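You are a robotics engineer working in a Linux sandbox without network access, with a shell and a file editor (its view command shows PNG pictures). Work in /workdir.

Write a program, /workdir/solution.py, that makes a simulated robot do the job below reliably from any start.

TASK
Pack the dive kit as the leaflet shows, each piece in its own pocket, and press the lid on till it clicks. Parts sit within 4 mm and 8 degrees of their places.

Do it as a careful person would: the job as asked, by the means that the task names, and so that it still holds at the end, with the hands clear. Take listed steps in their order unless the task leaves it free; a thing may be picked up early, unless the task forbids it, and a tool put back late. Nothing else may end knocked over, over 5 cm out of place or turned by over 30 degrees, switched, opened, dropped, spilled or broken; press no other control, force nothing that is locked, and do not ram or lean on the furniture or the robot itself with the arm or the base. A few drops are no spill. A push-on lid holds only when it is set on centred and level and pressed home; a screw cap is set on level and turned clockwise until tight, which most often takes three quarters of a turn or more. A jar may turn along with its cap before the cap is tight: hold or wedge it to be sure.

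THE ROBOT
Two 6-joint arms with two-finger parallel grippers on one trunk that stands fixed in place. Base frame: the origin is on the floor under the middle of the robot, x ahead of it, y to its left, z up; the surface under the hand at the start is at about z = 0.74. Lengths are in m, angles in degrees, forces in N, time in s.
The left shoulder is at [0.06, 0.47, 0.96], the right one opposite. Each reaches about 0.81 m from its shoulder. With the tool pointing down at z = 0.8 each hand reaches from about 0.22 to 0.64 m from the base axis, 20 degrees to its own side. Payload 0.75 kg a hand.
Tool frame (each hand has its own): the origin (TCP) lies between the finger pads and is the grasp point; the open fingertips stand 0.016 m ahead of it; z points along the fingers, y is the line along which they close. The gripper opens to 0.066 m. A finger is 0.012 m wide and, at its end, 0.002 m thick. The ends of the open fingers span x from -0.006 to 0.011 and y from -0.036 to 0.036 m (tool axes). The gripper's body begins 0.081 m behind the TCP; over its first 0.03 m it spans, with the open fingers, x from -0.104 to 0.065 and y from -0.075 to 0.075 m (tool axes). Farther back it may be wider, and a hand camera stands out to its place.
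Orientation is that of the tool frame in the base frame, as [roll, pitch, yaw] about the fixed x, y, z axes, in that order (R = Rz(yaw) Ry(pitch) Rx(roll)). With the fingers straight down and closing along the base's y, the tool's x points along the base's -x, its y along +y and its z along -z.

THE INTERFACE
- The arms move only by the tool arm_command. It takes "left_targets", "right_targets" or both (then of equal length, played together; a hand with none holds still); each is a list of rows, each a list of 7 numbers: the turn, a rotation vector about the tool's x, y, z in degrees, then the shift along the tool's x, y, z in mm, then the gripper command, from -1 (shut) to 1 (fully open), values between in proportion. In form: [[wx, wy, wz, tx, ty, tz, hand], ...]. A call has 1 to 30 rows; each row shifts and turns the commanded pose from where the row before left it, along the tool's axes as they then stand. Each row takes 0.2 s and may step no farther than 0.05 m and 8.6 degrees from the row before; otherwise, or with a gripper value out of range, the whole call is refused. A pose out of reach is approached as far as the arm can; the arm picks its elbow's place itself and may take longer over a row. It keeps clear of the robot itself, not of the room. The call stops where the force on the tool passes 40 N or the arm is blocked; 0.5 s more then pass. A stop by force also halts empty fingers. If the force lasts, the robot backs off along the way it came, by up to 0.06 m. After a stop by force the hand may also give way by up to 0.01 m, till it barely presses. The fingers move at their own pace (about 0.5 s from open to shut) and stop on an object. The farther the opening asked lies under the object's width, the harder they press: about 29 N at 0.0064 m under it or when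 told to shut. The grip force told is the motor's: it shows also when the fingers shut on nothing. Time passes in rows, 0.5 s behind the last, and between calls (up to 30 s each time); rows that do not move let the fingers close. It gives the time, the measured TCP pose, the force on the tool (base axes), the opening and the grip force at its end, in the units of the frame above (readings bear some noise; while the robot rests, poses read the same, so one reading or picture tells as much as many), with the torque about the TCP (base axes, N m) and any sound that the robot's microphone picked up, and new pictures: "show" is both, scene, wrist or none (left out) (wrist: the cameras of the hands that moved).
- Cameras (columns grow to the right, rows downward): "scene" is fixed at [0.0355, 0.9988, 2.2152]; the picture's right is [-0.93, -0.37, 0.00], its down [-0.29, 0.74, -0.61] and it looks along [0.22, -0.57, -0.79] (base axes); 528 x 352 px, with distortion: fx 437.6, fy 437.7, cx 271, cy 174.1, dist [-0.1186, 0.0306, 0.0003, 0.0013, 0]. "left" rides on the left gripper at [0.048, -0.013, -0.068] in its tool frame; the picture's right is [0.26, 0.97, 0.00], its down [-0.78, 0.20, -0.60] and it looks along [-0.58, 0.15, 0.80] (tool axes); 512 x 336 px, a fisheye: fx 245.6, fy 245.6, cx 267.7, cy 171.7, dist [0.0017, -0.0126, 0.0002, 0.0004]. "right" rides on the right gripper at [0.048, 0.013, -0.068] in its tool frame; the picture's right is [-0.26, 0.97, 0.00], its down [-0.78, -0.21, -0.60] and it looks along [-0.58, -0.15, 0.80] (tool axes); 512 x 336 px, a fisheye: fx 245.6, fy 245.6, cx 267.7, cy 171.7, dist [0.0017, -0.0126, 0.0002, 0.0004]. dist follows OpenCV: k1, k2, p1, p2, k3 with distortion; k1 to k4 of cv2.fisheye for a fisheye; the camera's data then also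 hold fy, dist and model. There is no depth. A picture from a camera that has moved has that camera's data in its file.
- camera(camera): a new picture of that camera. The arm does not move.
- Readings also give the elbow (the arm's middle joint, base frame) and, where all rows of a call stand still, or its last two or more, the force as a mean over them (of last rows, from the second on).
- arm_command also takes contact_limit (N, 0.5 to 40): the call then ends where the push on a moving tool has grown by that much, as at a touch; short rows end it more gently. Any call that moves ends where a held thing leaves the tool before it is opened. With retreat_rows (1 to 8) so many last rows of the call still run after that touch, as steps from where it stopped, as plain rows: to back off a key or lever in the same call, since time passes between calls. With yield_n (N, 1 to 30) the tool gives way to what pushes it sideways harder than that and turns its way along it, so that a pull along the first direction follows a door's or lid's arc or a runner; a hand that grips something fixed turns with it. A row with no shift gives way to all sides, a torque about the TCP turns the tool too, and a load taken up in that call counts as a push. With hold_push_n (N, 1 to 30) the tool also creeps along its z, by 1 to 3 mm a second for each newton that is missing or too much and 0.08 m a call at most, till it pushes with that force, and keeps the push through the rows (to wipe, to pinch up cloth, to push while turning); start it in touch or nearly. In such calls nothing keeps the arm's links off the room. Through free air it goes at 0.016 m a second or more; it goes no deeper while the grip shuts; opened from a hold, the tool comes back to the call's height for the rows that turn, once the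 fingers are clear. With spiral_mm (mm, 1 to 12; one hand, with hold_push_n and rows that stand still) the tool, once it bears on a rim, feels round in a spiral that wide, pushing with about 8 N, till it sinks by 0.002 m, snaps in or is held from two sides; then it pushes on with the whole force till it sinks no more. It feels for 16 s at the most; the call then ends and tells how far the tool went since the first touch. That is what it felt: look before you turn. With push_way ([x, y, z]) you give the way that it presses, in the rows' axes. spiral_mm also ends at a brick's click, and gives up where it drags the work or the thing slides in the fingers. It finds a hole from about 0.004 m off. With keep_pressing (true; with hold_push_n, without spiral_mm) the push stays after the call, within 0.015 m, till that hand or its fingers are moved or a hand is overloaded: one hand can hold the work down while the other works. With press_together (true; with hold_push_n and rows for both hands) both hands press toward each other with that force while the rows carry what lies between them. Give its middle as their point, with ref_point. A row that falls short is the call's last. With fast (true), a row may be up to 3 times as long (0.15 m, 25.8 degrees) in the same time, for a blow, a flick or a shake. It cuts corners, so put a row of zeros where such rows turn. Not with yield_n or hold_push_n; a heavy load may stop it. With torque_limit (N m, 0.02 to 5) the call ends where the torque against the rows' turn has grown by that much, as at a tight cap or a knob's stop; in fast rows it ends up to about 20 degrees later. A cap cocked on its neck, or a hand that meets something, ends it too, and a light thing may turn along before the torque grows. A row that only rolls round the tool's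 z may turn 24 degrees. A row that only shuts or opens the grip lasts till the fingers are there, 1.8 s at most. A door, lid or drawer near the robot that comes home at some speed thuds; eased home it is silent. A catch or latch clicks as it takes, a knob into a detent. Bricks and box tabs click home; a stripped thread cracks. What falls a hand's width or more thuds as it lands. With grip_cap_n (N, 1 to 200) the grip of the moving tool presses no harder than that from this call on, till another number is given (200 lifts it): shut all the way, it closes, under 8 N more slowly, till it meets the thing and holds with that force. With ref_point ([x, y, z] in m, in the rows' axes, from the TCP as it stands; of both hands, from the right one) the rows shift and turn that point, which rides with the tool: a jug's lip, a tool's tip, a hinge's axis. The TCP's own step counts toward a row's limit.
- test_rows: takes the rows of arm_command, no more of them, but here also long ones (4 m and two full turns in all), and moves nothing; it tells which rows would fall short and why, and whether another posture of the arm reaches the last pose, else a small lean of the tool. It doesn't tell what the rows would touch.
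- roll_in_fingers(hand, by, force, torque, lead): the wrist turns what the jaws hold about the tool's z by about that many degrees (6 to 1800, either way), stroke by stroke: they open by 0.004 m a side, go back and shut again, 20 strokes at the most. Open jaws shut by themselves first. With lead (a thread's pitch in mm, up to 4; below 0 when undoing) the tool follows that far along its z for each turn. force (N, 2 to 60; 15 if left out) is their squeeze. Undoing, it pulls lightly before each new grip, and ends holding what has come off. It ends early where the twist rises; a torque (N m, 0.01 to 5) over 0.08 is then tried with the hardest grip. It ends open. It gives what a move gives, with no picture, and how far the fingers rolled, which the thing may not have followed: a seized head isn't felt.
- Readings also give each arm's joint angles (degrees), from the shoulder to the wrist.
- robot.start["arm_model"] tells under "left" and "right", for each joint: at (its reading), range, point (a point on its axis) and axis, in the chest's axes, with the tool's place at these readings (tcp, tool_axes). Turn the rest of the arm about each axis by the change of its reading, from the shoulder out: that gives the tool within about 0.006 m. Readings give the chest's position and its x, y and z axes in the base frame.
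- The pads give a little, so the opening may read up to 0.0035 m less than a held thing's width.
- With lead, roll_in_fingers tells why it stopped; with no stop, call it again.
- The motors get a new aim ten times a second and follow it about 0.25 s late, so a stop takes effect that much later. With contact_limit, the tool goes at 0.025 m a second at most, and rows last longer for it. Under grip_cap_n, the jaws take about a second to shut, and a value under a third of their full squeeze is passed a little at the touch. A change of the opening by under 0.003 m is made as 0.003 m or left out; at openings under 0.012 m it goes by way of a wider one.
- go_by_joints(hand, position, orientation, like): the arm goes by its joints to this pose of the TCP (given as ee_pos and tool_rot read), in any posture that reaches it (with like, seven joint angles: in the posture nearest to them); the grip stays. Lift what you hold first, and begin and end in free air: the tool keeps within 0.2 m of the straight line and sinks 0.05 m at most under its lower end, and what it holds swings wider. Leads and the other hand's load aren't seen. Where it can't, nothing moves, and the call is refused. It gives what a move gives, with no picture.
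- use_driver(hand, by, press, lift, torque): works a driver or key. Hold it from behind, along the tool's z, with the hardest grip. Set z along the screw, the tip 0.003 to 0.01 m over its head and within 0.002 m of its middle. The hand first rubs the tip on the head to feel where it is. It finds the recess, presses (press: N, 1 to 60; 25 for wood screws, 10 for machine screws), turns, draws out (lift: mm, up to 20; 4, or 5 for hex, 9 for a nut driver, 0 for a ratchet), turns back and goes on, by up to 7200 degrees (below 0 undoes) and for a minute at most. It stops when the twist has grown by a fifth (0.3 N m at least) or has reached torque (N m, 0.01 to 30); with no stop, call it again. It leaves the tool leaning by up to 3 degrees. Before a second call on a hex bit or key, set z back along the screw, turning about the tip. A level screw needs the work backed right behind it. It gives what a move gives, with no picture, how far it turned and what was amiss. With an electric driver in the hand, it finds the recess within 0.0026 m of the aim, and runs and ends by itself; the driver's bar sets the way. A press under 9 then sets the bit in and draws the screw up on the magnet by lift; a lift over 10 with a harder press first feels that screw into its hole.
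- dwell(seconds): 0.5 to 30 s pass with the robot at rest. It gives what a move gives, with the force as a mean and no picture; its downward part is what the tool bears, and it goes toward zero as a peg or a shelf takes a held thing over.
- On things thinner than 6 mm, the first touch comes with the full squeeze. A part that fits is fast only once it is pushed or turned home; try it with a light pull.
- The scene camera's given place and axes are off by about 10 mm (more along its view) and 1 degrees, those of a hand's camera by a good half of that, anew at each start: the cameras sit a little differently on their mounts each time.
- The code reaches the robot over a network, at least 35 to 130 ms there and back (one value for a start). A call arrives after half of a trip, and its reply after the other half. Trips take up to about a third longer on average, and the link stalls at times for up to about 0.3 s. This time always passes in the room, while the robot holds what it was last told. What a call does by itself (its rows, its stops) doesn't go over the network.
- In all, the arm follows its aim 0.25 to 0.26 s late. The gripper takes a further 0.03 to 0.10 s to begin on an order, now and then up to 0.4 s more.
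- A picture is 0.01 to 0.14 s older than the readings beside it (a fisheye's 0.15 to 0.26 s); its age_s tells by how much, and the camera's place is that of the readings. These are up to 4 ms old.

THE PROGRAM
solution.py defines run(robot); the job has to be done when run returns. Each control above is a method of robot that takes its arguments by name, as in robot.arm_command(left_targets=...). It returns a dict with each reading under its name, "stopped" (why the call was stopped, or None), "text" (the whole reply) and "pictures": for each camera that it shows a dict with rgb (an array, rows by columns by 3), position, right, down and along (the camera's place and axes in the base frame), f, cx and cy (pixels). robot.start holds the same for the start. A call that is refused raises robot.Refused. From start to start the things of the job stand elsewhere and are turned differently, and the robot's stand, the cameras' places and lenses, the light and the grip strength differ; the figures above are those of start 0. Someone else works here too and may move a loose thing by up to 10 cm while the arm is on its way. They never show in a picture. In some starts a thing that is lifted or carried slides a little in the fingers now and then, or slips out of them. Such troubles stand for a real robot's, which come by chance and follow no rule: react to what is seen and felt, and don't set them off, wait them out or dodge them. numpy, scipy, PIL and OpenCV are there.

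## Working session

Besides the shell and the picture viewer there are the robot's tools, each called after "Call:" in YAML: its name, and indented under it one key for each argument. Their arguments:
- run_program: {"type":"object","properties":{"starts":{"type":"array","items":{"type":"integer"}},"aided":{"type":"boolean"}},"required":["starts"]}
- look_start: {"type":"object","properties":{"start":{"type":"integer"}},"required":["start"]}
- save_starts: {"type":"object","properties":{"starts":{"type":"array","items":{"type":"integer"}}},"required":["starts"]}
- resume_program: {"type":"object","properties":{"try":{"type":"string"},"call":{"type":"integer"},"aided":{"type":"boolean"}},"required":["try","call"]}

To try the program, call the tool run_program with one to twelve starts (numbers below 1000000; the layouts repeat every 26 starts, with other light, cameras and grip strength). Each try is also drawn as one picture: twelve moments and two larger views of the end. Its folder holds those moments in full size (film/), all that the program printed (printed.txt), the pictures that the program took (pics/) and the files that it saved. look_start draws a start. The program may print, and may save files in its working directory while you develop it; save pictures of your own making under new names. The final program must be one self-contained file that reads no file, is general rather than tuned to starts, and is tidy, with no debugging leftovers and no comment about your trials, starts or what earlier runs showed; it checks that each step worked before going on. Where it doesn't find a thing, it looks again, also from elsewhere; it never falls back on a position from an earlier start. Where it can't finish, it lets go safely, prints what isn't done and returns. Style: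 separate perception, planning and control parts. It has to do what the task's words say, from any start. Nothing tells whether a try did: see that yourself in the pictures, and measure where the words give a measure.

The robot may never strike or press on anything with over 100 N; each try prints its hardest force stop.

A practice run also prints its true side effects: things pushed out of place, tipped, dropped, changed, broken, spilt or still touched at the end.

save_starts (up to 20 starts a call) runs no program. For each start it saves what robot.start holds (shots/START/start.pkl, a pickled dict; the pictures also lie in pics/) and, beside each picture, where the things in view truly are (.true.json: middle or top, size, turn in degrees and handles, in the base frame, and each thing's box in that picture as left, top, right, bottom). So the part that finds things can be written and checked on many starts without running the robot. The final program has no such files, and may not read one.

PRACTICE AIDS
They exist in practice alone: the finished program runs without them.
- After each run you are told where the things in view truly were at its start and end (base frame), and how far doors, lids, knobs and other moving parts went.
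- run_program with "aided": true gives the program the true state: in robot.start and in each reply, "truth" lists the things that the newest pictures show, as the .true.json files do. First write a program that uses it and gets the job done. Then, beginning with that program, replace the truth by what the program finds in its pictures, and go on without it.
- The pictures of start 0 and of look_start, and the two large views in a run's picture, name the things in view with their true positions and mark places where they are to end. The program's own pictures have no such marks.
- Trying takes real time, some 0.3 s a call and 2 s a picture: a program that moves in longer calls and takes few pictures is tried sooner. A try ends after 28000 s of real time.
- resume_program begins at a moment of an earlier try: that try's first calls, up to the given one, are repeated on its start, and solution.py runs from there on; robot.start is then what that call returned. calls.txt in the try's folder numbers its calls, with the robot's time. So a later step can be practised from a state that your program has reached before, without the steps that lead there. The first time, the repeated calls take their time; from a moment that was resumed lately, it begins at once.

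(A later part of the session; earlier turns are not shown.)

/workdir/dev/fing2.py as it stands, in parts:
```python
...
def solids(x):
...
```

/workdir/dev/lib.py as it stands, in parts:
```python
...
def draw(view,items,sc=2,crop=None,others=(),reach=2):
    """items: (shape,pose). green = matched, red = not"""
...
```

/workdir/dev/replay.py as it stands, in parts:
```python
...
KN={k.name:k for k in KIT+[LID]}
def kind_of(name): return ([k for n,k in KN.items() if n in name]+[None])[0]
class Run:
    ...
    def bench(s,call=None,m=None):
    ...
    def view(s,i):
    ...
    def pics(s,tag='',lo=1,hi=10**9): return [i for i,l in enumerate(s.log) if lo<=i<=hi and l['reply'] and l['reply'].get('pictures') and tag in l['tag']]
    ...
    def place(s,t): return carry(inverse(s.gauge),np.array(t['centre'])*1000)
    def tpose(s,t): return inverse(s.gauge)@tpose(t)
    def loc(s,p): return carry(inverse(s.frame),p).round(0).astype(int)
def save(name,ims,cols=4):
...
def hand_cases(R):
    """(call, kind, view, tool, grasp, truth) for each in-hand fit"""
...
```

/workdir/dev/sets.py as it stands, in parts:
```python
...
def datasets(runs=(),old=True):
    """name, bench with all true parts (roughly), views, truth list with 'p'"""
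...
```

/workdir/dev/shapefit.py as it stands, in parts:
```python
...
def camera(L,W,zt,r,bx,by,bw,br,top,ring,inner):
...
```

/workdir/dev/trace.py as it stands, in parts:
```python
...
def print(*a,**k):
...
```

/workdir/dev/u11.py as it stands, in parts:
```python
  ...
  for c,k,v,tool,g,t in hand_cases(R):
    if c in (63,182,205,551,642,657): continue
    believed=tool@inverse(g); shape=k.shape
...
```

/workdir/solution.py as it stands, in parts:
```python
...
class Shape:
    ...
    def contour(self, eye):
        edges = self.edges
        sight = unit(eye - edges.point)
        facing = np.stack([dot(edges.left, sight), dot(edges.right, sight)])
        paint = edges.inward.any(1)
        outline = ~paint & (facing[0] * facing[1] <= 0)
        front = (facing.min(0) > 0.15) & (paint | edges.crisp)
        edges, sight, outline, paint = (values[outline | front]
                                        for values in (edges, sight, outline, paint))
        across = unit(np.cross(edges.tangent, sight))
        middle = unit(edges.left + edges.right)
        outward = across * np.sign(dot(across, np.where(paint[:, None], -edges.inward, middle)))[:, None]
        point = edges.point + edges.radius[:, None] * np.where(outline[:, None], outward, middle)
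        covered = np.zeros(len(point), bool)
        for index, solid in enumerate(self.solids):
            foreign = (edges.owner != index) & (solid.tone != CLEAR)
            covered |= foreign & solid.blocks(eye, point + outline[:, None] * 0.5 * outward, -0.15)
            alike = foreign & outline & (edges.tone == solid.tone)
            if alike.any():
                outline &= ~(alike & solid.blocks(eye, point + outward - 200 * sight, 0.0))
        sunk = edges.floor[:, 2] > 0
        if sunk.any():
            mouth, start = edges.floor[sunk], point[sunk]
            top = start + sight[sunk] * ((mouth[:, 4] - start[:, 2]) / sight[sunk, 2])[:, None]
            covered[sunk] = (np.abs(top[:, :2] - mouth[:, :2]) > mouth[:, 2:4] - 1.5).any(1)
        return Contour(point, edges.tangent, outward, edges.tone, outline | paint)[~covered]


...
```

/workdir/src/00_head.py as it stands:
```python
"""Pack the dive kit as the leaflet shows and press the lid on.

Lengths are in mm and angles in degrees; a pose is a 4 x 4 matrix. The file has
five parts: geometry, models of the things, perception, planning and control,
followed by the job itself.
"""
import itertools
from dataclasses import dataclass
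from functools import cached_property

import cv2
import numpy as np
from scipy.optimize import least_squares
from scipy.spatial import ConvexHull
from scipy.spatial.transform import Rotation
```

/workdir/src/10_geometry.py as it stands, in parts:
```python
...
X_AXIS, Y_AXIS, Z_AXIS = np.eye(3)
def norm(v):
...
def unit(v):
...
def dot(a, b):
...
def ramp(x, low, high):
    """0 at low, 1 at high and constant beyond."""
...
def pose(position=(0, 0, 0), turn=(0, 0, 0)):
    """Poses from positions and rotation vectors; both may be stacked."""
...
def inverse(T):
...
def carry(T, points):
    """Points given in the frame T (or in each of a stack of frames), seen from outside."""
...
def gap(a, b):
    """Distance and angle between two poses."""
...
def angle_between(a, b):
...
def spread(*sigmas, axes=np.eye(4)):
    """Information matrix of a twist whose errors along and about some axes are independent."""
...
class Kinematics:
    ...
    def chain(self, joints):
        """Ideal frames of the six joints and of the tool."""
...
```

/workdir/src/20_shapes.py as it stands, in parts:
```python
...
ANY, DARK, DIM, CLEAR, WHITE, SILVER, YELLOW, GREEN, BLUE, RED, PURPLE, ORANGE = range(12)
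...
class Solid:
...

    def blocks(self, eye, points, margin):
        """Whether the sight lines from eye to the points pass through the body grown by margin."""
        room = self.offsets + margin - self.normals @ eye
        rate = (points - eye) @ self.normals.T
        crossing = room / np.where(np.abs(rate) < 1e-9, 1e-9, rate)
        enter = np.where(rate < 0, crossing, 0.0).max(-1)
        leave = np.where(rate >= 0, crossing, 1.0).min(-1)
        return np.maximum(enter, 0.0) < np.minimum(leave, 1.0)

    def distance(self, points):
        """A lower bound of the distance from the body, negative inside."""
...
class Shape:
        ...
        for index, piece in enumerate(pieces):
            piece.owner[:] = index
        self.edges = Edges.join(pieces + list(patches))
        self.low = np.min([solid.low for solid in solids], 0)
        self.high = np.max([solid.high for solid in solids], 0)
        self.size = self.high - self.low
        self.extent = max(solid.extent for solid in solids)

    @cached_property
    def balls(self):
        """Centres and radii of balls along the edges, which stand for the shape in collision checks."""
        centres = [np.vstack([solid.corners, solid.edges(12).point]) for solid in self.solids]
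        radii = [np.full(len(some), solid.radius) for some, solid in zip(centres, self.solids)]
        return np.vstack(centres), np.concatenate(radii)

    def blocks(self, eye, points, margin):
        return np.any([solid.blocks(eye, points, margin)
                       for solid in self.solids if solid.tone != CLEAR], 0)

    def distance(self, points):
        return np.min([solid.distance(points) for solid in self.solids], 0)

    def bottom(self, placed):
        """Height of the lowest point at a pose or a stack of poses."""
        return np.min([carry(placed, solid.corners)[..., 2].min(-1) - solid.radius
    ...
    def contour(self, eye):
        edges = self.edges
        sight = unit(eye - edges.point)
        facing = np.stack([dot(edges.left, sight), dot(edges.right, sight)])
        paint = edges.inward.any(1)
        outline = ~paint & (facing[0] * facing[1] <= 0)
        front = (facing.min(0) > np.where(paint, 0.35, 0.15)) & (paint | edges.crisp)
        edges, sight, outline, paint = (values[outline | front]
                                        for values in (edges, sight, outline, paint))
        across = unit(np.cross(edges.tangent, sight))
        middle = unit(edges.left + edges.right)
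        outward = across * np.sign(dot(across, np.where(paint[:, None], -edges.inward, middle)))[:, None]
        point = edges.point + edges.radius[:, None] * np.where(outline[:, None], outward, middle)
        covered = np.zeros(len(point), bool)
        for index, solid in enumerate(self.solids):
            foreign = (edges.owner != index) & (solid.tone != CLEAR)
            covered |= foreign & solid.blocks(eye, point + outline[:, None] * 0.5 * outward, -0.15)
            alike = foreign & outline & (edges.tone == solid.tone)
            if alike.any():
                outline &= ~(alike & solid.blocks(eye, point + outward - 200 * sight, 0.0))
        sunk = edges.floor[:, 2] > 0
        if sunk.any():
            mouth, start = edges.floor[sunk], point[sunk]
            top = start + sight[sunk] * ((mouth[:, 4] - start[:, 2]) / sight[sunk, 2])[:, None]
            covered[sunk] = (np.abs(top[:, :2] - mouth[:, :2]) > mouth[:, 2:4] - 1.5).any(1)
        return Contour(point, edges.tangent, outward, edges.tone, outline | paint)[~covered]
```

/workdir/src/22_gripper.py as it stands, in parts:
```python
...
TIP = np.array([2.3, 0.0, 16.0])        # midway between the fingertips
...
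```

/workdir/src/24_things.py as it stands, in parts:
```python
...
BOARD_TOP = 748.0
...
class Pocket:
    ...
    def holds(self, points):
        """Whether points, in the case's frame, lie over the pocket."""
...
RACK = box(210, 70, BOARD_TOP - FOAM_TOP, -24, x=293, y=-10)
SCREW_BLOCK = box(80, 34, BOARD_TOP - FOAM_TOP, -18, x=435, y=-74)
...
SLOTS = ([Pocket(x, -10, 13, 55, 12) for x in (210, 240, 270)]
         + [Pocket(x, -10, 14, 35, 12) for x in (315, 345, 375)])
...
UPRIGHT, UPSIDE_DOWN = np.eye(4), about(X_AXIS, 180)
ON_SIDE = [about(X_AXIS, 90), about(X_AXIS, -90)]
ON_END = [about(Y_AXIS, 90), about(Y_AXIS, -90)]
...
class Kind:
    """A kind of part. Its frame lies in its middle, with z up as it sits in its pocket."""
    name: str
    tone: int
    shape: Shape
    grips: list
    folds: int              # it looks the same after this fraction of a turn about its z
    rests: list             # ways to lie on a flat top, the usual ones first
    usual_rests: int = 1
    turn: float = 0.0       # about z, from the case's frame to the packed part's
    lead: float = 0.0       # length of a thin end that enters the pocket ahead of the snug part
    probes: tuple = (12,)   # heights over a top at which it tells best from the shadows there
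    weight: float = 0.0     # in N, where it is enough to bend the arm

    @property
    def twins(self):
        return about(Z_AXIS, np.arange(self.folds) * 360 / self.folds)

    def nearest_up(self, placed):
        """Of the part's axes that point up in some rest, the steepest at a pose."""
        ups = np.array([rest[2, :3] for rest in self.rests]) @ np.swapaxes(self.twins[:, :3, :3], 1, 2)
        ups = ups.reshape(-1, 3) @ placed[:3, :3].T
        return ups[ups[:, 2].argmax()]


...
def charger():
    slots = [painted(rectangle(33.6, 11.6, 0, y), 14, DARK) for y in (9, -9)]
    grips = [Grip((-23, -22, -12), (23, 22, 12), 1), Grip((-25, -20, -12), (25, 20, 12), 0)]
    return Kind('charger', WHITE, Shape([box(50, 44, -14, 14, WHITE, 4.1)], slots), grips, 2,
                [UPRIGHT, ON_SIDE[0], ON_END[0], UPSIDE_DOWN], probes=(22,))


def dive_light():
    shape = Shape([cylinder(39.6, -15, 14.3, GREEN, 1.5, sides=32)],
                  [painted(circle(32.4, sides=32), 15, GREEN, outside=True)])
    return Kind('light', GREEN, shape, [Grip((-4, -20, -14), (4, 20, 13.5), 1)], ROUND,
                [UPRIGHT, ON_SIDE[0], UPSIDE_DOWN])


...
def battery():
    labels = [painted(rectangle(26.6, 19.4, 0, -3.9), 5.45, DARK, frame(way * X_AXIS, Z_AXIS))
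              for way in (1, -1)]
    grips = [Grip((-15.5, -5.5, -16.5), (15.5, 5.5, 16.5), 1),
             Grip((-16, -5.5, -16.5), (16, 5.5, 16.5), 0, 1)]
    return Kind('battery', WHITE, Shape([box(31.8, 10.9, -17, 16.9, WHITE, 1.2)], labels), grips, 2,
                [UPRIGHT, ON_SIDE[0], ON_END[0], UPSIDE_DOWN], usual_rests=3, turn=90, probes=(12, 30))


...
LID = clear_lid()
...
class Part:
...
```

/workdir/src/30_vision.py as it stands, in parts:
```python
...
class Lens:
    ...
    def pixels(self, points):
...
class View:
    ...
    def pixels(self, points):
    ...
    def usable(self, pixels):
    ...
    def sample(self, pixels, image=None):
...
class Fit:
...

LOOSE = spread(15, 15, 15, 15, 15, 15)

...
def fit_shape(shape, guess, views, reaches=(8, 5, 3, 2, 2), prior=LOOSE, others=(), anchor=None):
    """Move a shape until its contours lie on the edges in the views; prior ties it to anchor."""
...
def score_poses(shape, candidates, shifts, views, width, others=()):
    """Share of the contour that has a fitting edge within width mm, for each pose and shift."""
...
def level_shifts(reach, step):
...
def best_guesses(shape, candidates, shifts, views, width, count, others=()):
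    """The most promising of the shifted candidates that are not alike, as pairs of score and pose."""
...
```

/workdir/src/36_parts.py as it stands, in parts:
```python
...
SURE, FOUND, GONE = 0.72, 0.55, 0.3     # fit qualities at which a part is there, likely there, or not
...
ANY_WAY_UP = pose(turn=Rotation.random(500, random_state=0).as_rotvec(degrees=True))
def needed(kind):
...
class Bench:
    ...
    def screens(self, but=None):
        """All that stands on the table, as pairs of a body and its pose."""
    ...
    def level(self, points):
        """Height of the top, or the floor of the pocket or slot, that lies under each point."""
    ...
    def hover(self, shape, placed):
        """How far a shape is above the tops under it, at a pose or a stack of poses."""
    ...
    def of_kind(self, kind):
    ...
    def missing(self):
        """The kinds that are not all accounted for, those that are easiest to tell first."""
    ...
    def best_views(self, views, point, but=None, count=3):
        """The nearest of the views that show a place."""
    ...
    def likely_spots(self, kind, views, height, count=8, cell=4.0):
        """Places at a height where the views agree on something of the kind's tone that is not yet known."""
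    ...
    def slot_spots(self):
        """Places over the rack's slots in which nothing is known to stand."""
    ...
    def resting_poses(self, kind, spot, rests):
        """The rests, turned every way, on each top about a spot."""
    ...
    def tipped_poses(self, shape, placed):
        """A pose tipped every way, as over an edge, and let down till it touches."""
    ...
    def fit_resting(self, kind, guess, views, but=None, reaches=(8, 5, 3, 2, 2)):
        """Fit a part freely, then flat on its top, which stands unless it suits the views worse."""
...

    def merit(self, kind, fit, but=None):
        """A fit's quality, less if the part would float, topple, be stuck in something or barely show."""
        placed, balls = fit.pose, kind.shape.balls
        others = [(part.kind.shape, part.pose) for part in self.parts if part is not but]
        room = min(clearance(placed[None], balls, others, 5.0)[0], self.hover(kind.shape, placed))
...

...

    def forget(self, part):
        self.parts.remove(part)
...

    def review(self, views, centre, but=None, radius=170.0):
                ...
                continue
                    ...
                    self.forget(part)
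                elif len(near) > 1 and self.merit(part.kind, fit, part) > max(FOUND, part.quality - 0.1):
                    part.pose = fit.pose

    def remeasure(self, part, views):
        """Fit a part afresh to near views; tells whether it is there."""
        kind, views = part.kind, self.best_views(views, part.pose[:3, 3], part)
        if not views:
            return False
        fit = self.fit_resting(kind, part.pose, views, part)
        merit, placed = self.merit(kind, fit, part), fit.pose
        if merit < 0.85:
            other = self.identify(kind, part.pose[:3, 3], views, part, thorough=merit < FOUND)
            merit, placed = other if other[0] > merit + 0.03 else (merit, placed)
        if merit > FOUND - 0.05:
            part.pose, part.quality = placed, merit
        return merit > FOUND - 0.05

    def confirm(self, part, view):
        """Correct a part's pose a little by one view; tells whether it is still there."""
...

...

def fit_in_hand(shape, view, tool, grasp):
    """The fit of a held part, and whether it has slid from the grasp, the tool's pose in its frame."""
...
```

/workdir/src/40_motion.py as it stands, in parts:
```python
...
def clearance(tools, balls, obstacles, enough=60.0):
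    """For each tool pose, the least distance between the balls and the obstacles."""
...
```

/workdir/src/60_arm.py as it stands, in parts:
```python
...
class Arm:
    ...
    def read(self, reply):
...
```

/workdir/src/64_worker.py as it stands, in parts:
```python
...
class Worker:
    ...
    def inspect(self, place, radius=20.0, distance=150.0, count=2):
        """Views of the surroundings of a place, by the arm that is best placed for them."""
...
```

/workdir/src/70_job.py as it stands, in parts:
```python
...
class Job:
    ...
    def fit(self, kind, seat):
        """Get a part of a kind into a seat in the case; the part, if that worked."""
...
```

View /workdir/view/a.png

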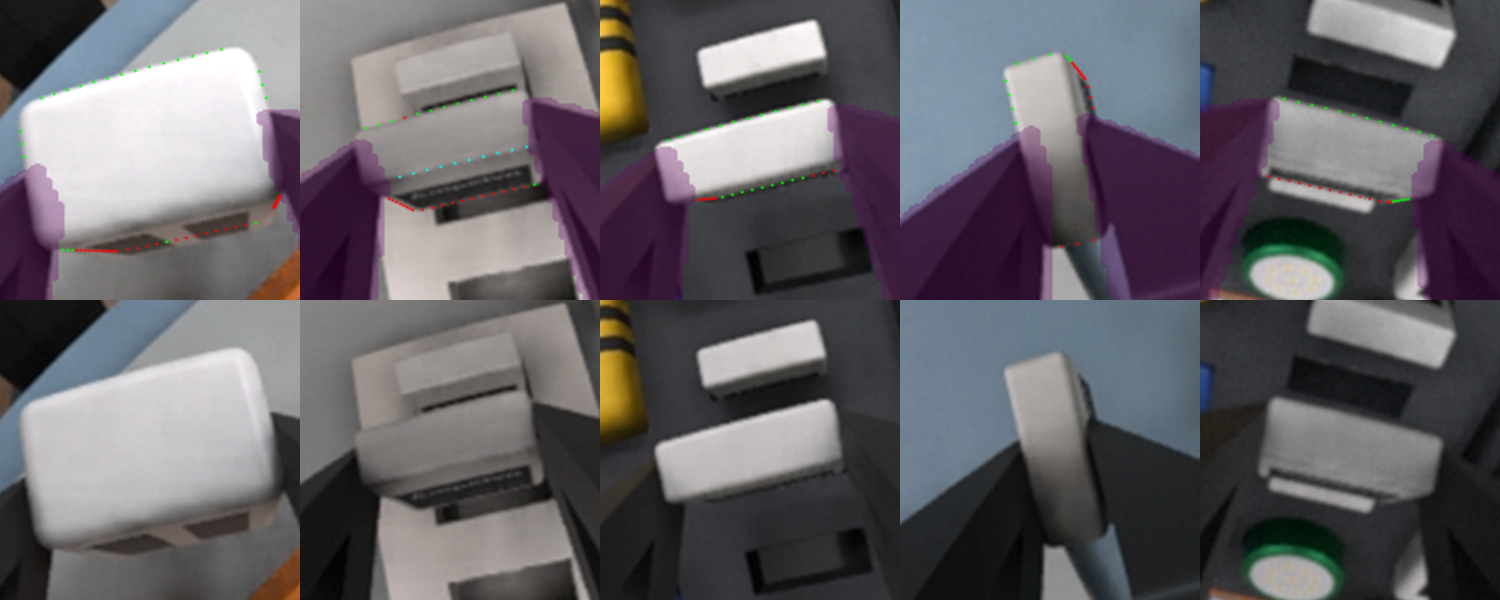

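```bash
cd /workdir; cat > dev/ed.py <<'E'
def sub(f,a,b):
    f='/workdir/src/'+f if '/' not in f else f
    s=open(f).read(); assert s.count(a)==1,(f,a,s.count(a)); open(f,'w').write(s.replace(a,b))
def between(f,a,z,b):
    """replace from the start of a up to (not including) z"""
    f='/workdir/src/'+f if '/' not in f else f
    s=open(f).read(); assert s.count(a)==1,(f,a,s.count(a)); i=s.index(a); j=s.index(z,i+1) if z else len(s); open(f,'w').write(s[:i]+b+s[j:])
E
cd dev; python - <<'E'
from ed import *
sub('20_shapes.py','front = (facing.min(0) > np.where(paint, 0.35, 0.15)) & (paint | edges.crisp)','front = (facing.min(0) > 0.15) & (paint | edges.crisp)')
sub('20_shapes.py','''        facing = np.stack([dot(edges.left, sight), dot(edges.right, sight)])
''','''        facing = np.stack([dot(edges.left, sight), dot(edges.right, sight)]) - self.murky
''')
sub('20_shapes.py','''    def blocks(self, eye, points, margin):
        return np.any(''','''    @cached_property
    def murky(self):
        """For the two faces at each edge, the slant at which a white face is lost among dark patches."""
        edges = self.edges
        patched = edges.left[edges.inward.any(1) & (self.solids[0].tone == WHITE)]
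        return 0.27 * (np.stack([edges.left, edges.right]) @ patched.T > 0.99).any(-1)

    def blocks(self, eye, points, margin):
        return np.any(''')
E
sed -i 's/(63,182,205,551,642,657)/(63,182,205,551,642,657,1084,1086,1088,1103,1116,1131,1147)/' u11.py; python u11.py 017
```

```text
59 housing steady q0.62 n114 slid q0.82 n127 gain 0.27 [2.98 4.67] err 3.1 4.4
180 charger steady q0.54 n44 slid q0.76 n45 gain 0.23 [15.59 19.88] err 1.0 16.0
202 charger steady q0.72 n33 slid q0.80 n33 gain 0.08 [2.27 4.76] err 1.1 3.0
455 purple filter steady q0.69 n28 slid q0.82 n27 gain 0.10 [5.28 8.71] err 1.2 6.0
549 battery steady q0.73 n12 slid q0.84 n23 gain 0.60 [5.93 4.49] err 0.7 6.4
638 battery steady q0.40 n22 slid q0.88 n23 gain 0.51 [5.02 2.84] err 2.5 6.1
640 battery steady q0.86 n22 slid q0.88 n23 gain 0.05 [3.91 6.96] err 1.1 4.7
687 battery steady q0.56 n14 slid q0.53 n14 gain -0.03 [3.94 1.64] err 2.6 5.1
689 battery steady q0.56 n14 slid q0.63 n14 gain 0.08 [1.17 1.24] err 0.6 1.2
735 screw steady q0.43 n18 slid q0.52 n18 gain 0.09 [1.85 6.39] err 1.1 2.4
737 screw steady q0.57 n17 slid q0.57 n17 gain 0.01 [0.68 0.63] err 0.7 1.3
753 screw steady q0.57 n19 slid q0.37 n34 gain -0.15 [26.03 47.38] err 4.0 22.2
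762 screw steady q0.51 n18 slid q0.52 n16 gain -0.01 [1.95 2.23] err 1.4 1.3
770 screw steady q0.50 n16 slid q0.51 n16 gain 0.01 [1.13 1.82] err 0.5 1.1
781 screw steady q0.48 n18 slid q0.54 n17 gain 0.06 [1.47 2.55] err 0.9 1.6
791 screw steady q0.54 n17 slid q0.52 n17 gain -0.02 [1.04 1.39] err 1.1 0.4
826 screw steady q0.54 n18 slid q0.54 n18 gain -0.00 [1.46 4.15] err 3.2 3.4
829 screw steady q0.50 n18 slid q0.64 n18 gain 0.14 [3.62 2.11] err 0.9 3.0
1079 battery steady q0.54 n23 slid q0.79 n22 gain 0.23 [ 7.71 16.41] err 2.0 9.5
1082 battery steady q0.50 n23 slid q0.85 n24 gain 0.37 [ 6.96 11.52] err 2.3 6.1
1118 battery steady q0.42 n21 slid q0.74 n20 gain 0.29 [14.02  8.23] err 8.4 19.4
1133 battery steady q0.39 n19 slid q0.73 n20 gain 0.36 [13.05  3.75] err 9.9 19.9
1264 battery steady q0.49 n64 slid q0.48 n61 gain -0.02 [9.9  7.99] err 1.0 10.7
1283 battery steady q0.54 n15 slid q0.70 n17 gain 0.21 [1.01 2.94] err 0.9 1.4
1285 battery steady q0.29 n15 slid q0.49 n16 gain 0.21 [10.97  5.9 ] err 3.0 8.5
```

```bash
cd /workdir/dev; python - <<'E'
from ed import *
between('36_parts.py','def fit_in_hand(',None,'''def edges_have_left(shape, old, new, before, after):
    """Whether the edges that a move from an old to a new pose would shift are gone from their pixels.

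    The poses are in the camera's frame; before and after are views of that camera.
    """
    contour, lens = shape.contour(inverse(old)[:3, 3]), after.lens
    start, end = (lens.pixels(carry(placed, contour.point)) for placed in (old, new))
    across = unit(lens.pixels(carry(old, contour.point + 0.3 * contour.outward)) - start)
    line = start[:, None] + across[:, None] * np.arange(-4, 4.1, 0.5)[:, None]
    then, now = (norm(colour[:, 2:] - colour[:, :-2]) for colour in (before.sample(line), after.sample(line)))
    peak = 3 + then[:, 3:-3].argmax(1)
    then, now = (np.take_along_axis(values, peak[:, None] + np.arange(-3, 4), 1) for values in (then, now))
    telling = ((np.abs(dot(end - start, across)) > 1.5) & after.usable(line).all(1)
               & (then[:, 3] > np.maximum(0.08, then.max(1) - 1e-6)))
    stayed = now[:, 2:5].max(1) > np.maximum(0.03, now.max(1) - 1e-6)
    return (telling & ~stayed).sum() > 2 + 2 * (telling & stayed).sum()


def fit_in_hand(shape, view, tool, grasp, earlier):
    """The fit of a held part, and whether it has slid since an earlier view.

    The grasp is the tool's pose in the part's frame at that time.
    """
    believed = tool @ inverse(grasp)
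    steady = fit_shape(shape, believed, [view], (5, 4, 3, 2, 2), spread(0.8, 0.5, 0.6, 1, 1.2, 1, axes=tool))
    if steady.quality > 0.85:
        return steady, False
    swings = tool @ pose(TIP, np.outer(np.arange(-48, 49, 6), Y_AXIS)) @ pose(-TIP) @ inverse(grasp)
    slides = level_shifts(16, 2)[:, (0, 2, 1)] @ tool[:3, :3].T
    guesses = [believed] + [guess for _, guess in best_guesses(shape, swings, slides, [view], 2, 3)]
    prior = spread(5, 0.6, 5, 1.5, 8, 1.5, axes=tool)
    slid = max((fit_shape(shape, guess, [view], prior=prior) for guess in guesses), key=lambda fit: fit.quality)
    old, new = inverse(view.camera) @ np.array([believed, slid.pose])
    if slid.quality > max(steady.quality + 0.1, 0.45) and edges_have_left(shape, old, new, earlier, view):
        return slid, True
    return steady, False
''')
E
cat > u11.py <<'E'
from replay import *
R=Run('017'); C=hand_cases(R); D={c[0]:c for c in C}
G={}
prev=None
for c,k,v,tool,g,t in C:
    key=(k.name,R.pics('pick',hi=c)[-1]); G.setdefault(key,[]).append((c,k,v,tool,g,t))
_e=edges_have_left
def edges_have_left(*a):
    r=_e(*a); LAST.append(r); return r
import lib; lib.edges_have_left=edges_have_left
n=0
for key,L in G.items():
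    # the grasp as taken: the first one of the hold
    for (c,k,v,tool,g,t),(c2,_,v2,_,_,_) in itertools.permutations(L[:4],2):
        LAST=[]; f,s=fit_in_hand(k.shape,v,tool,GR(c) if 0 else L[0][4],v2); n+=1
        if LAST: print(c,'ref',c2,k.name,'q%.2f'%f.quality,'SLID' if s else 'vetoed')
print(n)
for a,b in ((549,638),(638,549),(268,298),(298,268),(271,301),(735,822),(1283,687)):
    if a in D and b in D:
        c,k,v,tool,g,t=D[a]; LAST=[]; f,s=fit_in_hand(k.shape,v,tool,D[b][4],D[b][2]); print(a,b,k.name,s,LAST,'q%.2f'%f.quality,np.array(gap(g,D[b][4])),np.array(gap(f.pose,tool@inverse(g))))
E
python u11.py
```

```text
59 ref 63 housing q0.62 vetoed
63 ref 59 housing q0.59 vetoed
180 ref 177 charger q0.54 vetoed
180 ref 182 charger q0.54 vetoed
202 ref 205 charger q0.72 vetoed
455 ref 457 purple filter q0.69 vetoed
549 ref 551 battery q0.69 vetoed
638 ref 640 battery q0.40 vetoed
638 ref 642 battery q0.40 vetoed
638 ref 657 battery q0.88 SLID
657 ref 638 battery q0.73 vetoed
657 ref 640 battery q0.73 vetoed
657 ref 642 battery q0.73 vetoed
829 ref 826 screw q0.64 SLID
1079 ref 1082 battery q0.55 vetoed
1079 ref 1084 battery q0.55 vetoed
1079 ref 1086 battery q0.55 vetoed
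1082 ref 1079 battery q0.70 vetoed
1082 ref 1084 battery q0.70 vetoed
1082 ref 1086 battery q0.70 vetoed
1084 ref 1079 battery q0.44 vetoed
1084 ref 1082 battery q0.44 vetoed
1084 ref 1086 battery q0.44 vetoed
1086 ref 1079 battery q0.38 vetoed
1086 ref 1082 battery q0.38 vetoed
1086 ref 1084 battery q0.38 vetoed
1285 ref 1283 battery q0.49 SLID
96
549 638 battery True [np.True_] q0.84 [ 23.33 179.9 ] [  5.61 179.9 ]
638 549 battery False [] q0.88 [ 23.33 179.9 ] [  2.71 179.64]
268 298 buckle True [np.True_] q0.91 [ 4.23 15.1 ] [0.5  0.33]
298 268 buckle False [np.False_] q0.45 [ 4.23 15.1 ] [ 2.14 14.62]
271 301 buckle True [np.True_] q0.90 [ 4.23 15.1 ] [0.96 2.  ]
1283 687 battery False [np.False_] q0.49 [ 17.82 179.96] [  0.97 179.85]
```

```bash
cd /workdir/dev; python - <<'E'
s=open('u11.py').read()
s=s.replace("_e=edges_have_left\n","import inspect,lib\nsrc=inspect.getsource(edges_have_left).replace('    return (telling &','    LAST.append((int((telling&~stayed).sum()),int((telling&stayed).sum())))\\n    return (telling &')\nlib.LAST=LAST=[]\nexec(src,lib.__dict__)\n")
s=s.replace("def edges_have_left(*a):\n    r=_e(*a); LAST.append(r); return r\nimport lib; lib.edges_have_left=edges_have_left\n","").replace("LAST=[];","LAST.clear();").replace("'SLID' if s else 'vetoed'","'SLID' if s else 'vetoed',LAST")
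open('u11.py','w').write(s)
E
python u11.py | awk '{printf "%s | ", $0} NR%3==0{print ""}'
```

```text
59 ref 63 housing q0.62 vetoed [(4, 56)] | 63 ref 59 housing q0.59 vetoed [(11, 36)] | 180 ref 177 charger q0.54 vetoed [(5, 16)] | 
180 ref 182 charger q0.54 vetoed [(14, 17)] | 202 ref 205 charger q0.72 vetoed [(1, 9)] | 455 ref 457 purple filter q0.69 vetoed [(6, 9)] | 
549 ref 551 battery q0.69 vetoed [(5, 3)] | 638 ref 640 battery q0.40 vetoed [(2, 4)] | 638 ref 642 battery q0.40 vetoed [(4, 2)] | 
638 ref 657 battery q0.88 SLID [(6, 0)] | 657 ref 638 battery q0.73 vetoed [(0, 0)] | 657 ref 640 battery q0.73 vetoed [(0, 0)] | 
657 ref 642 battery q0.73 vetoed [(0, 0)] | 829 ref 826 screw q0.64 SLID [(3, 0)] | 1079 ref 1082 battery q0.55 vetoed [(0, 4)] | 
1079 ref 1084 battery q0.55 vetoed [(1, 5)] | 1079 ref 1086 battery q0.55 vetoed [(0, 4)] | 1082 ref 1079 battery q0.70 vetoed [(0, 4)] | 
1082 ref 1084 battery q0.70 vetoed [(0, 6)] | 1082 ref 1086 battery q0.70 vetoed [(0, 5)] | 1084 ref 1079 battery q0.44 vetoed [(0, 0)] | 
1084 ref 1082 battery q0.44 vetoed [(0, 0)] | 1084 ref 1086 battery q0.44 vetoed [(2, 2)] | 1086 ref 1079 battery q0.38 vetoed [(6, 7)] | 
1086 ref 1082 battery q0.38 vetoed [(6, 8)] | 1086 ref 1084 battery q0.38 vetoed [(1, 7)] | 1285 ref 1283 battery q0.49 SLID [(3, 0)] | 
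96 | 549 638 battery True [(15, 3)] q0.84 [ 23.33 179.9 ] [  5.61 179.9 ] | 638 549 battery False [] q0.88 [ 23.33 179.9 ] [  2.71 179.64] | 
268 298 buckle True [(25, 1)] q0.91 [ 4.23 15.1 ] [0.5  0.33] | 298 268 buckle False [(24, 15)] q0.45 [ 4.23 15.1 ] [ 2.14 14.62] | 271 301 buckle True [(24, 3)] q0.90 [ 4.23 15.1 ] [0.96 2.  ] | 
1283 687 battery False [(0, 1)] q0.49 [ 17.82 179.96] [  0.97 179.85] | 
```

```bash
cd /workdir/dev; python - <<'E'
from ed import *
sub('36_parts.py','> 2 + 2 * (telling & stayed).sum()','> 2 + 1.2 * (telling & stayed).sum()')
sub('00_head.py','from dataclasses import dataclass','from dataclasses import dataclass, replace')
between('36_parts.py','    def merit(self','    def forget(self','''    def judged(self, kind, fit, but=None):
        """A fit with less quality if the part would float, topple, stick in something or lie oddly."""
        placed, balls = fit.pose, kind.shape.balls
        others = [(part.kind.shape, part.pose) for part in self.parts if part is not but]
        room = min(clearance(placed[None], balls, others, 5.0)[0], self.hover(kind.shape, placed))
        propped = (np.ptp(self.level(carry(placed, balls[0]))) > 0
                   or clearance(placed[None], balls, self.screens(but), 5.0)[0] < 3)
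        askew = 0.0 if propped else ramp(angle_between(kind.nearest_up(placed), Z_AXIS), 5, 10)
        perched = kind.shape.bottom(placed) > BOARD_TOP + 11 and any(
            body.distance(carry(inverse(self.frame), placed[:3, 3] - 25 * Z_AXIS)) < 0
            for body in (RACK, SCREW_BLOCK))
        slotted = (any(slot.holds(carry(inverse(self.frame), placed[:3, 3])) for slot in SLOTS)
                   and abs(placed[2, 1]) < 0.2)
        odd = kind.nearest_up(placed, usual=True)[2] < 0.8
        faults = ramp(room, 2, 10) + ramp(room, -2, -8) + askew + ramp(fit.shown, 0.5, 0.2)
        return replace(fit, quality=fit.quality - 0.3 * faults - 0.15 * (perched and not slotted) - 0.08 * odd)

    def best_fit(self, kind, guesses, views, but=None):
        """Of the fits from some guesses, the one that explains most of the views."""
        return strongest(self.judged(kind, self.fit_resting(kind, guess, views, but), but) for guess in guesses)

    def identify(self, kind, spot, views, but=None, thorough=False):
        """The best fit of a kind about a spot; thorough also tries odd ways to lie."""
        views = self.best_views(views, spot, but)
        others, shape = self.screens(but), kind.shape

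        def best_of(candidates, reach, count):
            guesses = best_guesses(shape, candidates, level_shifts(reach, 3), views, 3, count, others)
            return self.best_fit(kind, [guess for score, guess in guesses if score > 0.1], views, but)

        rests = kind.rests if thorough else kind.rests[:kind.usual_rests]
        reach = 45 if shape.extent > 50 else 12 + 0.4 * shape.extent
        best = best_of(self.resting_poses(kind, spot, rests), reach, 2 + 2 * len(rests))
        if 0.25 < best.quality < 0.8 and kind is not LID:
            best = strongest([best, best_of(self.tipped_poses(shape, best.pose), 9, 4)])
        if thorough and views and best.quality < 0.65 and kind is not LID:
            poses = pose(spot) @ ANY_WAY_UP
            poses[:, 2, 3] -= self.hover(shape, poses)
            best = strongest([best, best_of(poses, 15, 8)])
        return best

    def search(self, views, extra_spots=(), thorough=False):
        """Look for all that is missing."""
        for kind in self.missing() if views else ():
            ranked = itertools.zip_longest(*(self.likely_spots(kind, views, height) for height in kind.probes))
            spots = [spot for spot in itertools.chain(*ranked) if spot is not None][:5 if thorough else 12]
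            slots = self.slot_spots() if kind.shape.size[1] < 12 and not thorough else []
            fits = []
            for spot in [*extra_spots, *slots, *spots]:
                if not any(kind.shape.distance(carry(inverse(fit.pose), spot)) < 4
                           for fit in fits if fit.quality > FOUND):
                    fits.append(self.identify(kind, spot, views, thorough=thorough))
                if sum(fit.quality > SURE for fit in fits) + len(self.of_kind(kind)) >= needed(kind):
                    break
            for fit in sorted(fits, key=lambda fit: -fit.quality):
                if fit.quality > FOUND and len(self.of_kind(kind)) < needed(kind) and all(
                        norm(part.pose[:3, 3] - fit.pose[:3, 3]) > 10 for part in self.parts):
                    self.parts.append(Part(kind, fit.pose, quality=fit.quality))

''')
sub('36_parts.py','self.merit(part.kind, fit, part) > max(FOUND, part.quality - 0.1)','self.judged(part.kind, fit, part).quality > max(FOUND, part.quality - 0.1)')
between('36_parts.py','    def remeasure(self','    def confirm(self','''    def remeasure(self, part, views):
        """Fit a part afresh to near views; tells whether it is there."""
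        kind, views = part.kind, self.best_views(views, part.pose[:3, 3], part)
        if not views:
            return False
        fit = self.best_fit(kind, [part.pose], views, part)
        if fit.quality < 0.85:
            other = self.identify(kind, part.pose[:3, 3], views, part, thorough=fit.quality < FOUND)
            fit = other if other.evidence > 1.05 * fit.evidence else fit
        fit = strongest([fit, self.best_fit(kind, [fit.pose @ flip for flip in kind.flips], views, part)])
        if fit.quality > FOUND - 0.05:
            part.pose, part.quality = fit.pose, fit.quality
        return fit.quality > FOUND - 0.05

''')
sub('30_vision.py','''LOOSE = spread(15''','''def strongest(fits):
    return max([Fit(np.eye(4), np.zeros((6, 6)), 0.0, 0.0, 0.0), *fits], key=lambda fit: fit.evidence)


LOOSE = spread(15''')
sub('24_things.py','''    def nearest_up(self, placed):
        """Of the part's axes that point up in some rest, the steepest at a pose."""
        ups = np.array([rest[2, :3] for rest in self.rests]) @ np.swapaxes(self.twins[:, :3, :3], 1, 2)
''','''    def nearest_up(self, placed, usual=False):
        """Of the part's axes that point up in some rest, or some usual one, the steepest at a pose."""
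        rests = self.rests[:self.usual_rests] if usual else self.rests
        ups = np.array([rest[2, :3] for rest in rests]) @ np.swapaxes(self.twins[:, :3, :3], 1, 2)
''')
sub('24_things.py','''    weight: float = 0.0 ''','''    flips: tuple = ()       # turns after which only its markings tell the difference
    weight: float = 0.0 ''')
sub('24_things.py','''ON_END[0], UPSIDE_DOWN], probes=(22,))''','''ON_END[0], UPSIDE_DOWN], probes=(22,), flips=(UPSIDE_DOWN,))''')
sub('24_things.py','''                [UPRIGHT, ON_SIDE[0], UPSIDE_DOWN])''','''                [UPRIGHT, ON_SIDE[0], UPSIDE_DOWN], flips=(UPSIDE_DOWN,))''')
sub('24_things.py','''usual_rests=3, turn=90, probes=(12, 30))''','''usual_rests=3, turn=90, probes=(12, 30),
                flips=(*ON_END, UPSIDE_DOWN))''')
E
cat > u13.py <<'E'
from replay import *
for run in sys.argv[1:]:
  R=Run(run)
  for n,m in enumerate(R.marks):
    if m['label']=='seen' and m['call']<1000:
        c=m['call']; I=R.pics('inspect',hi=c)[-2:]; V=[R.view(i) for i in I]; b=R.bench(m=R.marks[n-1]); b2=R.bench(m=m)
        tgt=V[-1].camera; 
        ch=[p for p in b2.parts if not any(q.kind is p.kind and np.allclose(q.pose,p.pose) for q in b.parts)]
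        if not ch: continue
        p2=min(ch,key=lambda p:sum(angle_between(p.pose[:3,3]-v.camera[:3,3],v.tool[:3,2]) for v in V)); p=min(b.of_kind(p2.kind),key=lambda p:gap(p.pose,p2.pose)[0])
        if gap(p.pose,p2.pose)[0]>30: p.pose=p2.pose
        t0=time.time(); ok=b.remeasure(p,V); T=[t for i in I for t in R.log[i]['reply']['truth'] if kind_of(t['name']) is p.kind]; t=min(T,key=lambda t:norm(R.place(t)-p.pose[:3,3]))
        print(c,p.kind.name,ok,'%.2f (%.2f)'%(p.quality,p2.quality),'%.1f'%norm(p.pose[:3,3]-R.place(t)),'tilt %.0f/%d'%(angle_between(p.pose[:3,2],Z_AXIS),t['tilt']),'%.0fs'%(time.time()-t0),end=' | ')
E
python u13.py 017 & python u5.py 016_start6 016_start17 017 > /tmp/u5.txt; wait; echo; cat /tmp/u5.txt
```

```text
48 housing True 0.55 (0.55) 3.0 tilt 6/6 8s | 72 housing True 0.83 (0.83) 1.5 tilt 0/0 1s | 105 camera True 0.95 (0.95) 3.1 tilt 0/0 0s | 126 camera True 0.68 (0.68) 0.6 tilt 0/0 1s | 160 charger True 0.59 (0.58) 3.7 tilt 0/0 0s | 167 charger True 0.95 (0.90) 2.3 tilt 0/0 0s | 193 charger True 0.78 (0.86) 0.7 tilt 90/90 0s | 225 light True 0.74 (0.74) 1.5 tilt 0/0 0s | 258 buckle True 0.93 (0.93) 1.5 tilt 0/0 0s | 288 buckle True 0.85 (0.85) 3.1 tilt 0/0 0s | 324 float True 0.81 (0.81) 1.0 tilt 0/0 1s | 364 red filter True 0.93 (0.93) 0.9 tilt 0/0 0s | 385 red filter True 0.87 (0.87) 1.7 tilt 0/0 0s | 421 purple filter True 0.86 (0.86) 1.4 tilt 0/0 0s | 443 purple filter True 0.87 (0.87) 1.5 tilt 0/0 0s | 478 orange filter True 0.92 (0.92) 0.5 tilt 0/0 0s | 500 orange filter True 0.84 (0.85) 2.4 tilt 1/0 0s | 539 battery True 0.87 (0.75) 2.3 tilt 93/0 1s | 561 battery True 0.75 (0.76) 0.9 tilt 90/90 1s | 589 battery True 0.86 (0.86) 0.7 tilt 90/90 0s | 627 battery True 0.74 (0.77) 2.4 tilt 0/0 2s | 674 battery True 0.77 (0.77) 1.9 tilt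 0/0 1s | 704 screw True 0.93 (0.93) 1.5 tilt 90/90 0s | 726 screw True 0.80 (0.80) 0.9 tilt 72/72 1s | 816 screw True 0.73 (0.74) 2.6 tilt 90/90 1s | 862 battery True 0.63 (0.56) 331.8 tilt 26/0 1s | 866 battery True 0.57 (0.57) 333.5 tilt 28/0 5s | 871 battery False 0.81 (0.60) 386.2 tilt 15/0 4s | 878 battery True 0.58 (0.57) 337.4 tilt 26/0 1s | 
0 44s []
   screw          q0.90 [0.1 1.1 0.4] yaw 1.4 tilt 175/180 <<<<<
   lid            q0.59 [ 19.7 -22.7  -0.1] yaw 0.1 tilt 0/0 <<<<<
9 57s []
   battery        q0.70 [ 0.5 -0.4  0.9] yaw -0.2 tilt 90/90 
13 45s []
   housing        q0.70 [-0.2 -0.1  0.4] yaw 0.3 tilt 0/0 
016_start6 41s ['battery']
   battery        q0.75 [ 0.8 -0.   0.9] yaw -19.1 tilt 87/0 <<<<<
   battery        q0.69 [ 0.8  0.6 -0.2] yaw 0.4 tilt 0/0 
   battery        q0.69 [-51.1  17.8  -4.2] yaw -45.6 tilt 0/0 <<<<<
016_start17 42s []
   battery        q0.76 [0.8 0.2 1.2] yaw -32.6 tilt 89/0 <<<<<
   battery        q0.68 [0.9 0.3 0.9] yaw 0.5 tilt 90/90 
017 54s ['battery']
   light          q0.67 [ 1.2 -1.1 -0. ] yaw -3.3 tilt 0/0 
   battery        q0.80 [-0.1  0.1  0.2] yaw 4.0 tilt 0/0 <<<<<
   battery        q0.80 [-0.7 30.1  0.2] yaw 4.0 tilt 0/0 <<<<<
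```

```bash
cd /workdir/dev; grep -o "white battery[^;]*" ../alltrue.txt | grep -v "tilt 0\b" | head -20 | cut -c1-120; cat > u14.py <<'E'
from sets import *
ims=[]
for name,B,V,T in datasets(['016_start6','016_start17','017'],False):
    R=Run(name); hi=[m['call'] for m in R.marks if m['label']=='search'][0]; B=R.bench(hi); k=KN['battery']; B.parts=[p for p in B.parts if p.kind is not k]
    for t in T:
        if kind_of(t['name']) is k and t['tilt']<20:
            P=R.tpose(t); vs=B.best_views(V,t['p']); out=[]
            for fl in (UPRIGHT,*k.flips):
                G=P@fl; f=B.fit_resting(k,G,vs); j=B.judged(k,f); out.append('%.2f/%.2f n%.0f e%.0f'%(f.quality,j.quality,f.support,j.evidence))
                if fl is UPRIGHT: F=f
            f=B.identify(k,t['p'],V); print(name,R.loc(t['p']),out,'| %.2f e%.0f'%(f.quality,f.evidence),angle_between(f.pose[:3,2],Z_AXIS).round())
            if name!='016_start17' and len(ims)<15: ims+=[draw(v,[(k.shape,F.pose)],3,80,B.screens()) for v in vs]
save('a',ims,6)
E
python u14.py
```

```text
white battery      [0.5, -0.345, 0.769] yaw     0.0 tilt   0 z [0.752, 0.786] size [0.032, 0.011, 0.034]
white battery      [0.5, -0.315, 0.769] yaw     0.0 tilt   0 z [0.752, 0.786] size [0.032, 0.011, 0.034]
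white battery      [0.583, -0.376, 0.765] yaw    -4.0 tilt   0 z [0.748, 0.782] size [0.032, 0.011, 0.034]
white battery      [0.5, -0.345, 0.769] yaw     0.0 tilt   0 z [0.752, 0.786] size [0.032, 0.011, 0.034]
white battery      [0.5, -0.315, 0.769] yaw     0.0 tilt   0 z [0.752, 0.786] size [0.032, 0.011, 0.034]
white battery      [0.65, -0.48, 0.757] yaw   166.0 tilt   0 z [0.74, 0.774] size [0.032, 0.011, 0.034]
white battery      [0.5, -0.345, 0.769] yaw     0.0 tilt   0 z [0.752, 0.786] size [0.032, 0.011, 0.034]
white battery      [0.5, -0.315, 0.769] yaw     0.0 tilt   0 z [0.752, 0.786] size [0.032, 0.011, 0.034]
white battery      [0.566, -0.298, 0.765] yaw   -33.0 tilt   0 z [0.748, 0.782] size [0.032, 0.011, 0.034]
white battery      [0.449, -0.324, 0.765] yaw   -48.0 tilt   0 z [0.748, 0.782] size [0.032, 0.011, 0.034]
white battery      [0.5, -0.345, 0.769] yaw     0.0 tilt   0 z [0.752, 0.786] size [0.032, 0.011, 0.034]
white battery      [0.617, -0.316, 0.765] yaw   114.0 tilt   0 z [0.748, 0.782] size [0.032, 0.011, 0.034]
white battery      [0.5, -0.345, 0.769] yaw     0.0 tilt   0 z [0.752, 0.786] size [0.032, 0.011, 0.034]
white battery      [0.5, -0.315, 0.769] yaw     0.0 tilt   0 z [0.752, 0.786] size [0.032, 0.011, 0.034]
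white battery      [0.523, -0.515, 0.757] yaw  -131.0 tilt   0 z [0.74, 0.774] size [0.032, 0.011, 0.034]
white battery      [0.53, -0.522, 0.757] yaw    89.0 tilt   0 z [0.74, 0.774] size [0.032, 0.011, 0.034]
white battery      [0.55, -0.315, 0.769] yaw     0.0 tilt   0 z [0.752, 0.786] size [0.032, 0.011, 0.034]
white battery      [0.575, -0.397, 0.765] yaw   -47.0 tilt   0 z [0.748, 0.782] size [0.032, 0.011, 0.034]
white battery      [0.448, -0.328, 0.765] yaw   134.0 tilt   0 z [0.748, 0.782] size [0.032, 0.011, 0.034]
white battery      [0.5, -0.345, 0.769] yaw     0.0 tilt   0 z [0.752, 0.786] size [0.032, 0.011, 0.034]
016_start6 [347  41 -23] ['0.67/0.67 n109 e41', '0.53/0.53 n126 e28', '0.53/0.53 n126 e28', '0.67/0.59 n108 e31'] | 0.00 e-0 0.0
016_start6 [358 -62 -23] ['0.69/0.69 n159 e62', '0.56/0.56 n158 e41', '0.53/0.53 n159 e37', '0.54/0.46 n159 e26'] | 0.69 e63 0.0
016_start6 [375 -10 -19] ['0.77/0.77 n88 e41', '0.56/0.56 n91 e24', '0.54/0.54 n90 e21', '0.63/0.55 n95 e23'] | 0.00 e-0 0.0
016_start17 [ 498 -185  -31] ['0.71/0.71 n228 e94', '0.49/0.49 n226 e42', '0.47/0.47 n227 e39', '0.47/0.39 n229 e21'] | 0.71 e94 0.0
016_start17 [345 -10 -19] ['0.75/0.75 n86 e39', '0.73/0.73 n89 e38', '0.73/0.73 n89 e38', '0.75/0.67 n86 e32'] | 0.76 e41 89.0
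017 [510 140 -31] ['0.74/0.74 n156 e68', '0.58/0.58 n156 e44', '0.59/0.59 n156 e46', '0.59/0.51 n156 e32'] | 0.74 e68 0.0
017 [345 -10 -19] ['0.80/0.80 n99 e49', '0.64/0.63 n105 e35', '0.65/0.65 n107 e38', '0.66/0.58 n105 e29'] | 0.80 e49 0.0
017 [375 -10 -19] ['0.65/0.65 n112 e39', '0.59/0.59 n114 e33', '0.62/0.32 n117 e2', '0.62/0.54 n117 e28'] | 0.00 e-0 0.0
```

View /workdir/view/a.png

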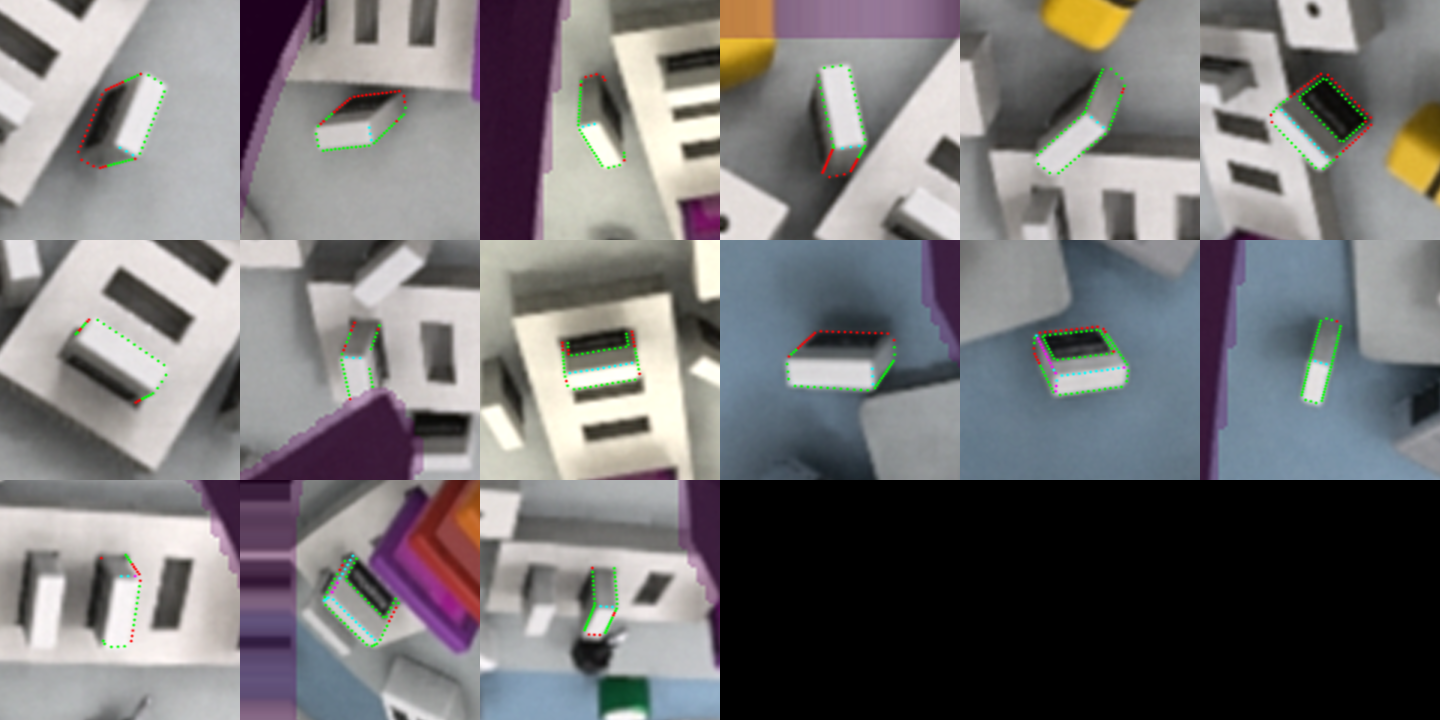

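```bash
cd /workdir/dev; cat > u14.py <<'E'
from sets import *
for name,B,V,T in datasets(['016_start6','017'],False):
    R=Run(name); hi=[m['call'] for m in R.marks if m['label']=='search'][0]; B=R.bench(hi); k=KN['battery']; B.parts=[p for p in B.parts if p.kind is not k]
    for t in T:
        if kind_of(t['name']) is k and t['tilt']<20:
            P=R.tpose(t); vs=B.best_views(V,t['p']); F=B.fit_resting(k,P,vs)
            c=B.resting_poses(k,t['p'],k.rests[:3]); G=best_guesses(k.shape,c,level_shifts(21,3),vs,3,8,B.screens())
            print(name,R.loc(t['p']),len(c),'true score %.2f'%score_poses(k.shape,[F.pose],level_shifts(0,1),vs,3,B.screens())[0,0],['%.2f d%.0f z%.0f t%.0f'%(s,norm(g[:3,3]-t['p']),g[2,3]-t['p'][2],angle_between(g[:3,2],Z_AXIS)) for s,g in G])
E
python u14.py
```

```text
016_start6 [347  41 -23] 60 true score 0.21 ['0.37 d30 z-1 t90', '0.37 d30 z-1 t90', '0.34 d30 z0 t0', '0.33 d12 z0 t0', '0.33 d13 z-12 t90', '0.32 d16 z-12 t90', '0.32 d13 z-12 t90', '0.32 d13 z-12 t90']
016_start6 [358 -62 -23] 60 true score 0.46 ['0.48 d3 z0 t0', '0.44 d3 z-1 t90', '0.43 d3 z-1 t90', '0.41 d13 z-1 t90', '0.41 d7 z0 t0', '0.37 d7 z-1 t90', '0.34 d18 z0 t0', '0.34 d18 z-1 t90']
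016_start6 [375 -10 -19] 120 true score 0.35 ['0.39 d24 z11 t90', '0.38 d18 z0 t0', '0.38 d26 z12 t0', '0.38 d26 z0 t0', '0.38 d24 z11 t90', '0.38 d28 z11 t90', '0.37 d26 z12 t0', '0.37 d24 z11 t90']
017 [510 140 -31] 60 true score 0.58 ['0.57 d3 z0 t0', '0.54 d3 z0 t0', '0.51 d3 z-1 t90', '0.51 d3 z-1 t90', '0.49 d3 z-1 t90', '0.48 d3 z-1 t90', '0.44 d4 z0 t0', '0.40 d4 z-1 t90']
017 [345 -10 -19] 120 true score 0.50 ['0.47 d0 z0 t0', '0.47 d3 z0 t0', '0.43 d3 z-1 t90', '0.43 d3 z-1 t90', '0.42 d7 z0 t0', '0.41 d7 z0 t0', '0.41 d12 z-1 t90', '0.40 d9 z-1 t90']
017 [375 -10 -19] 120 true score 0.41 ['0.52 d28 z-1 t90', '0.51 d28 z-1 t90', '0.51 d28 z0 t0', '0.47 d30 z11 t90', '0.46 d30 z11 t90', '0.46 d32 z12 t0', '0.46 d25 z0 t0', '0.46 d25 z-1 t90']
```

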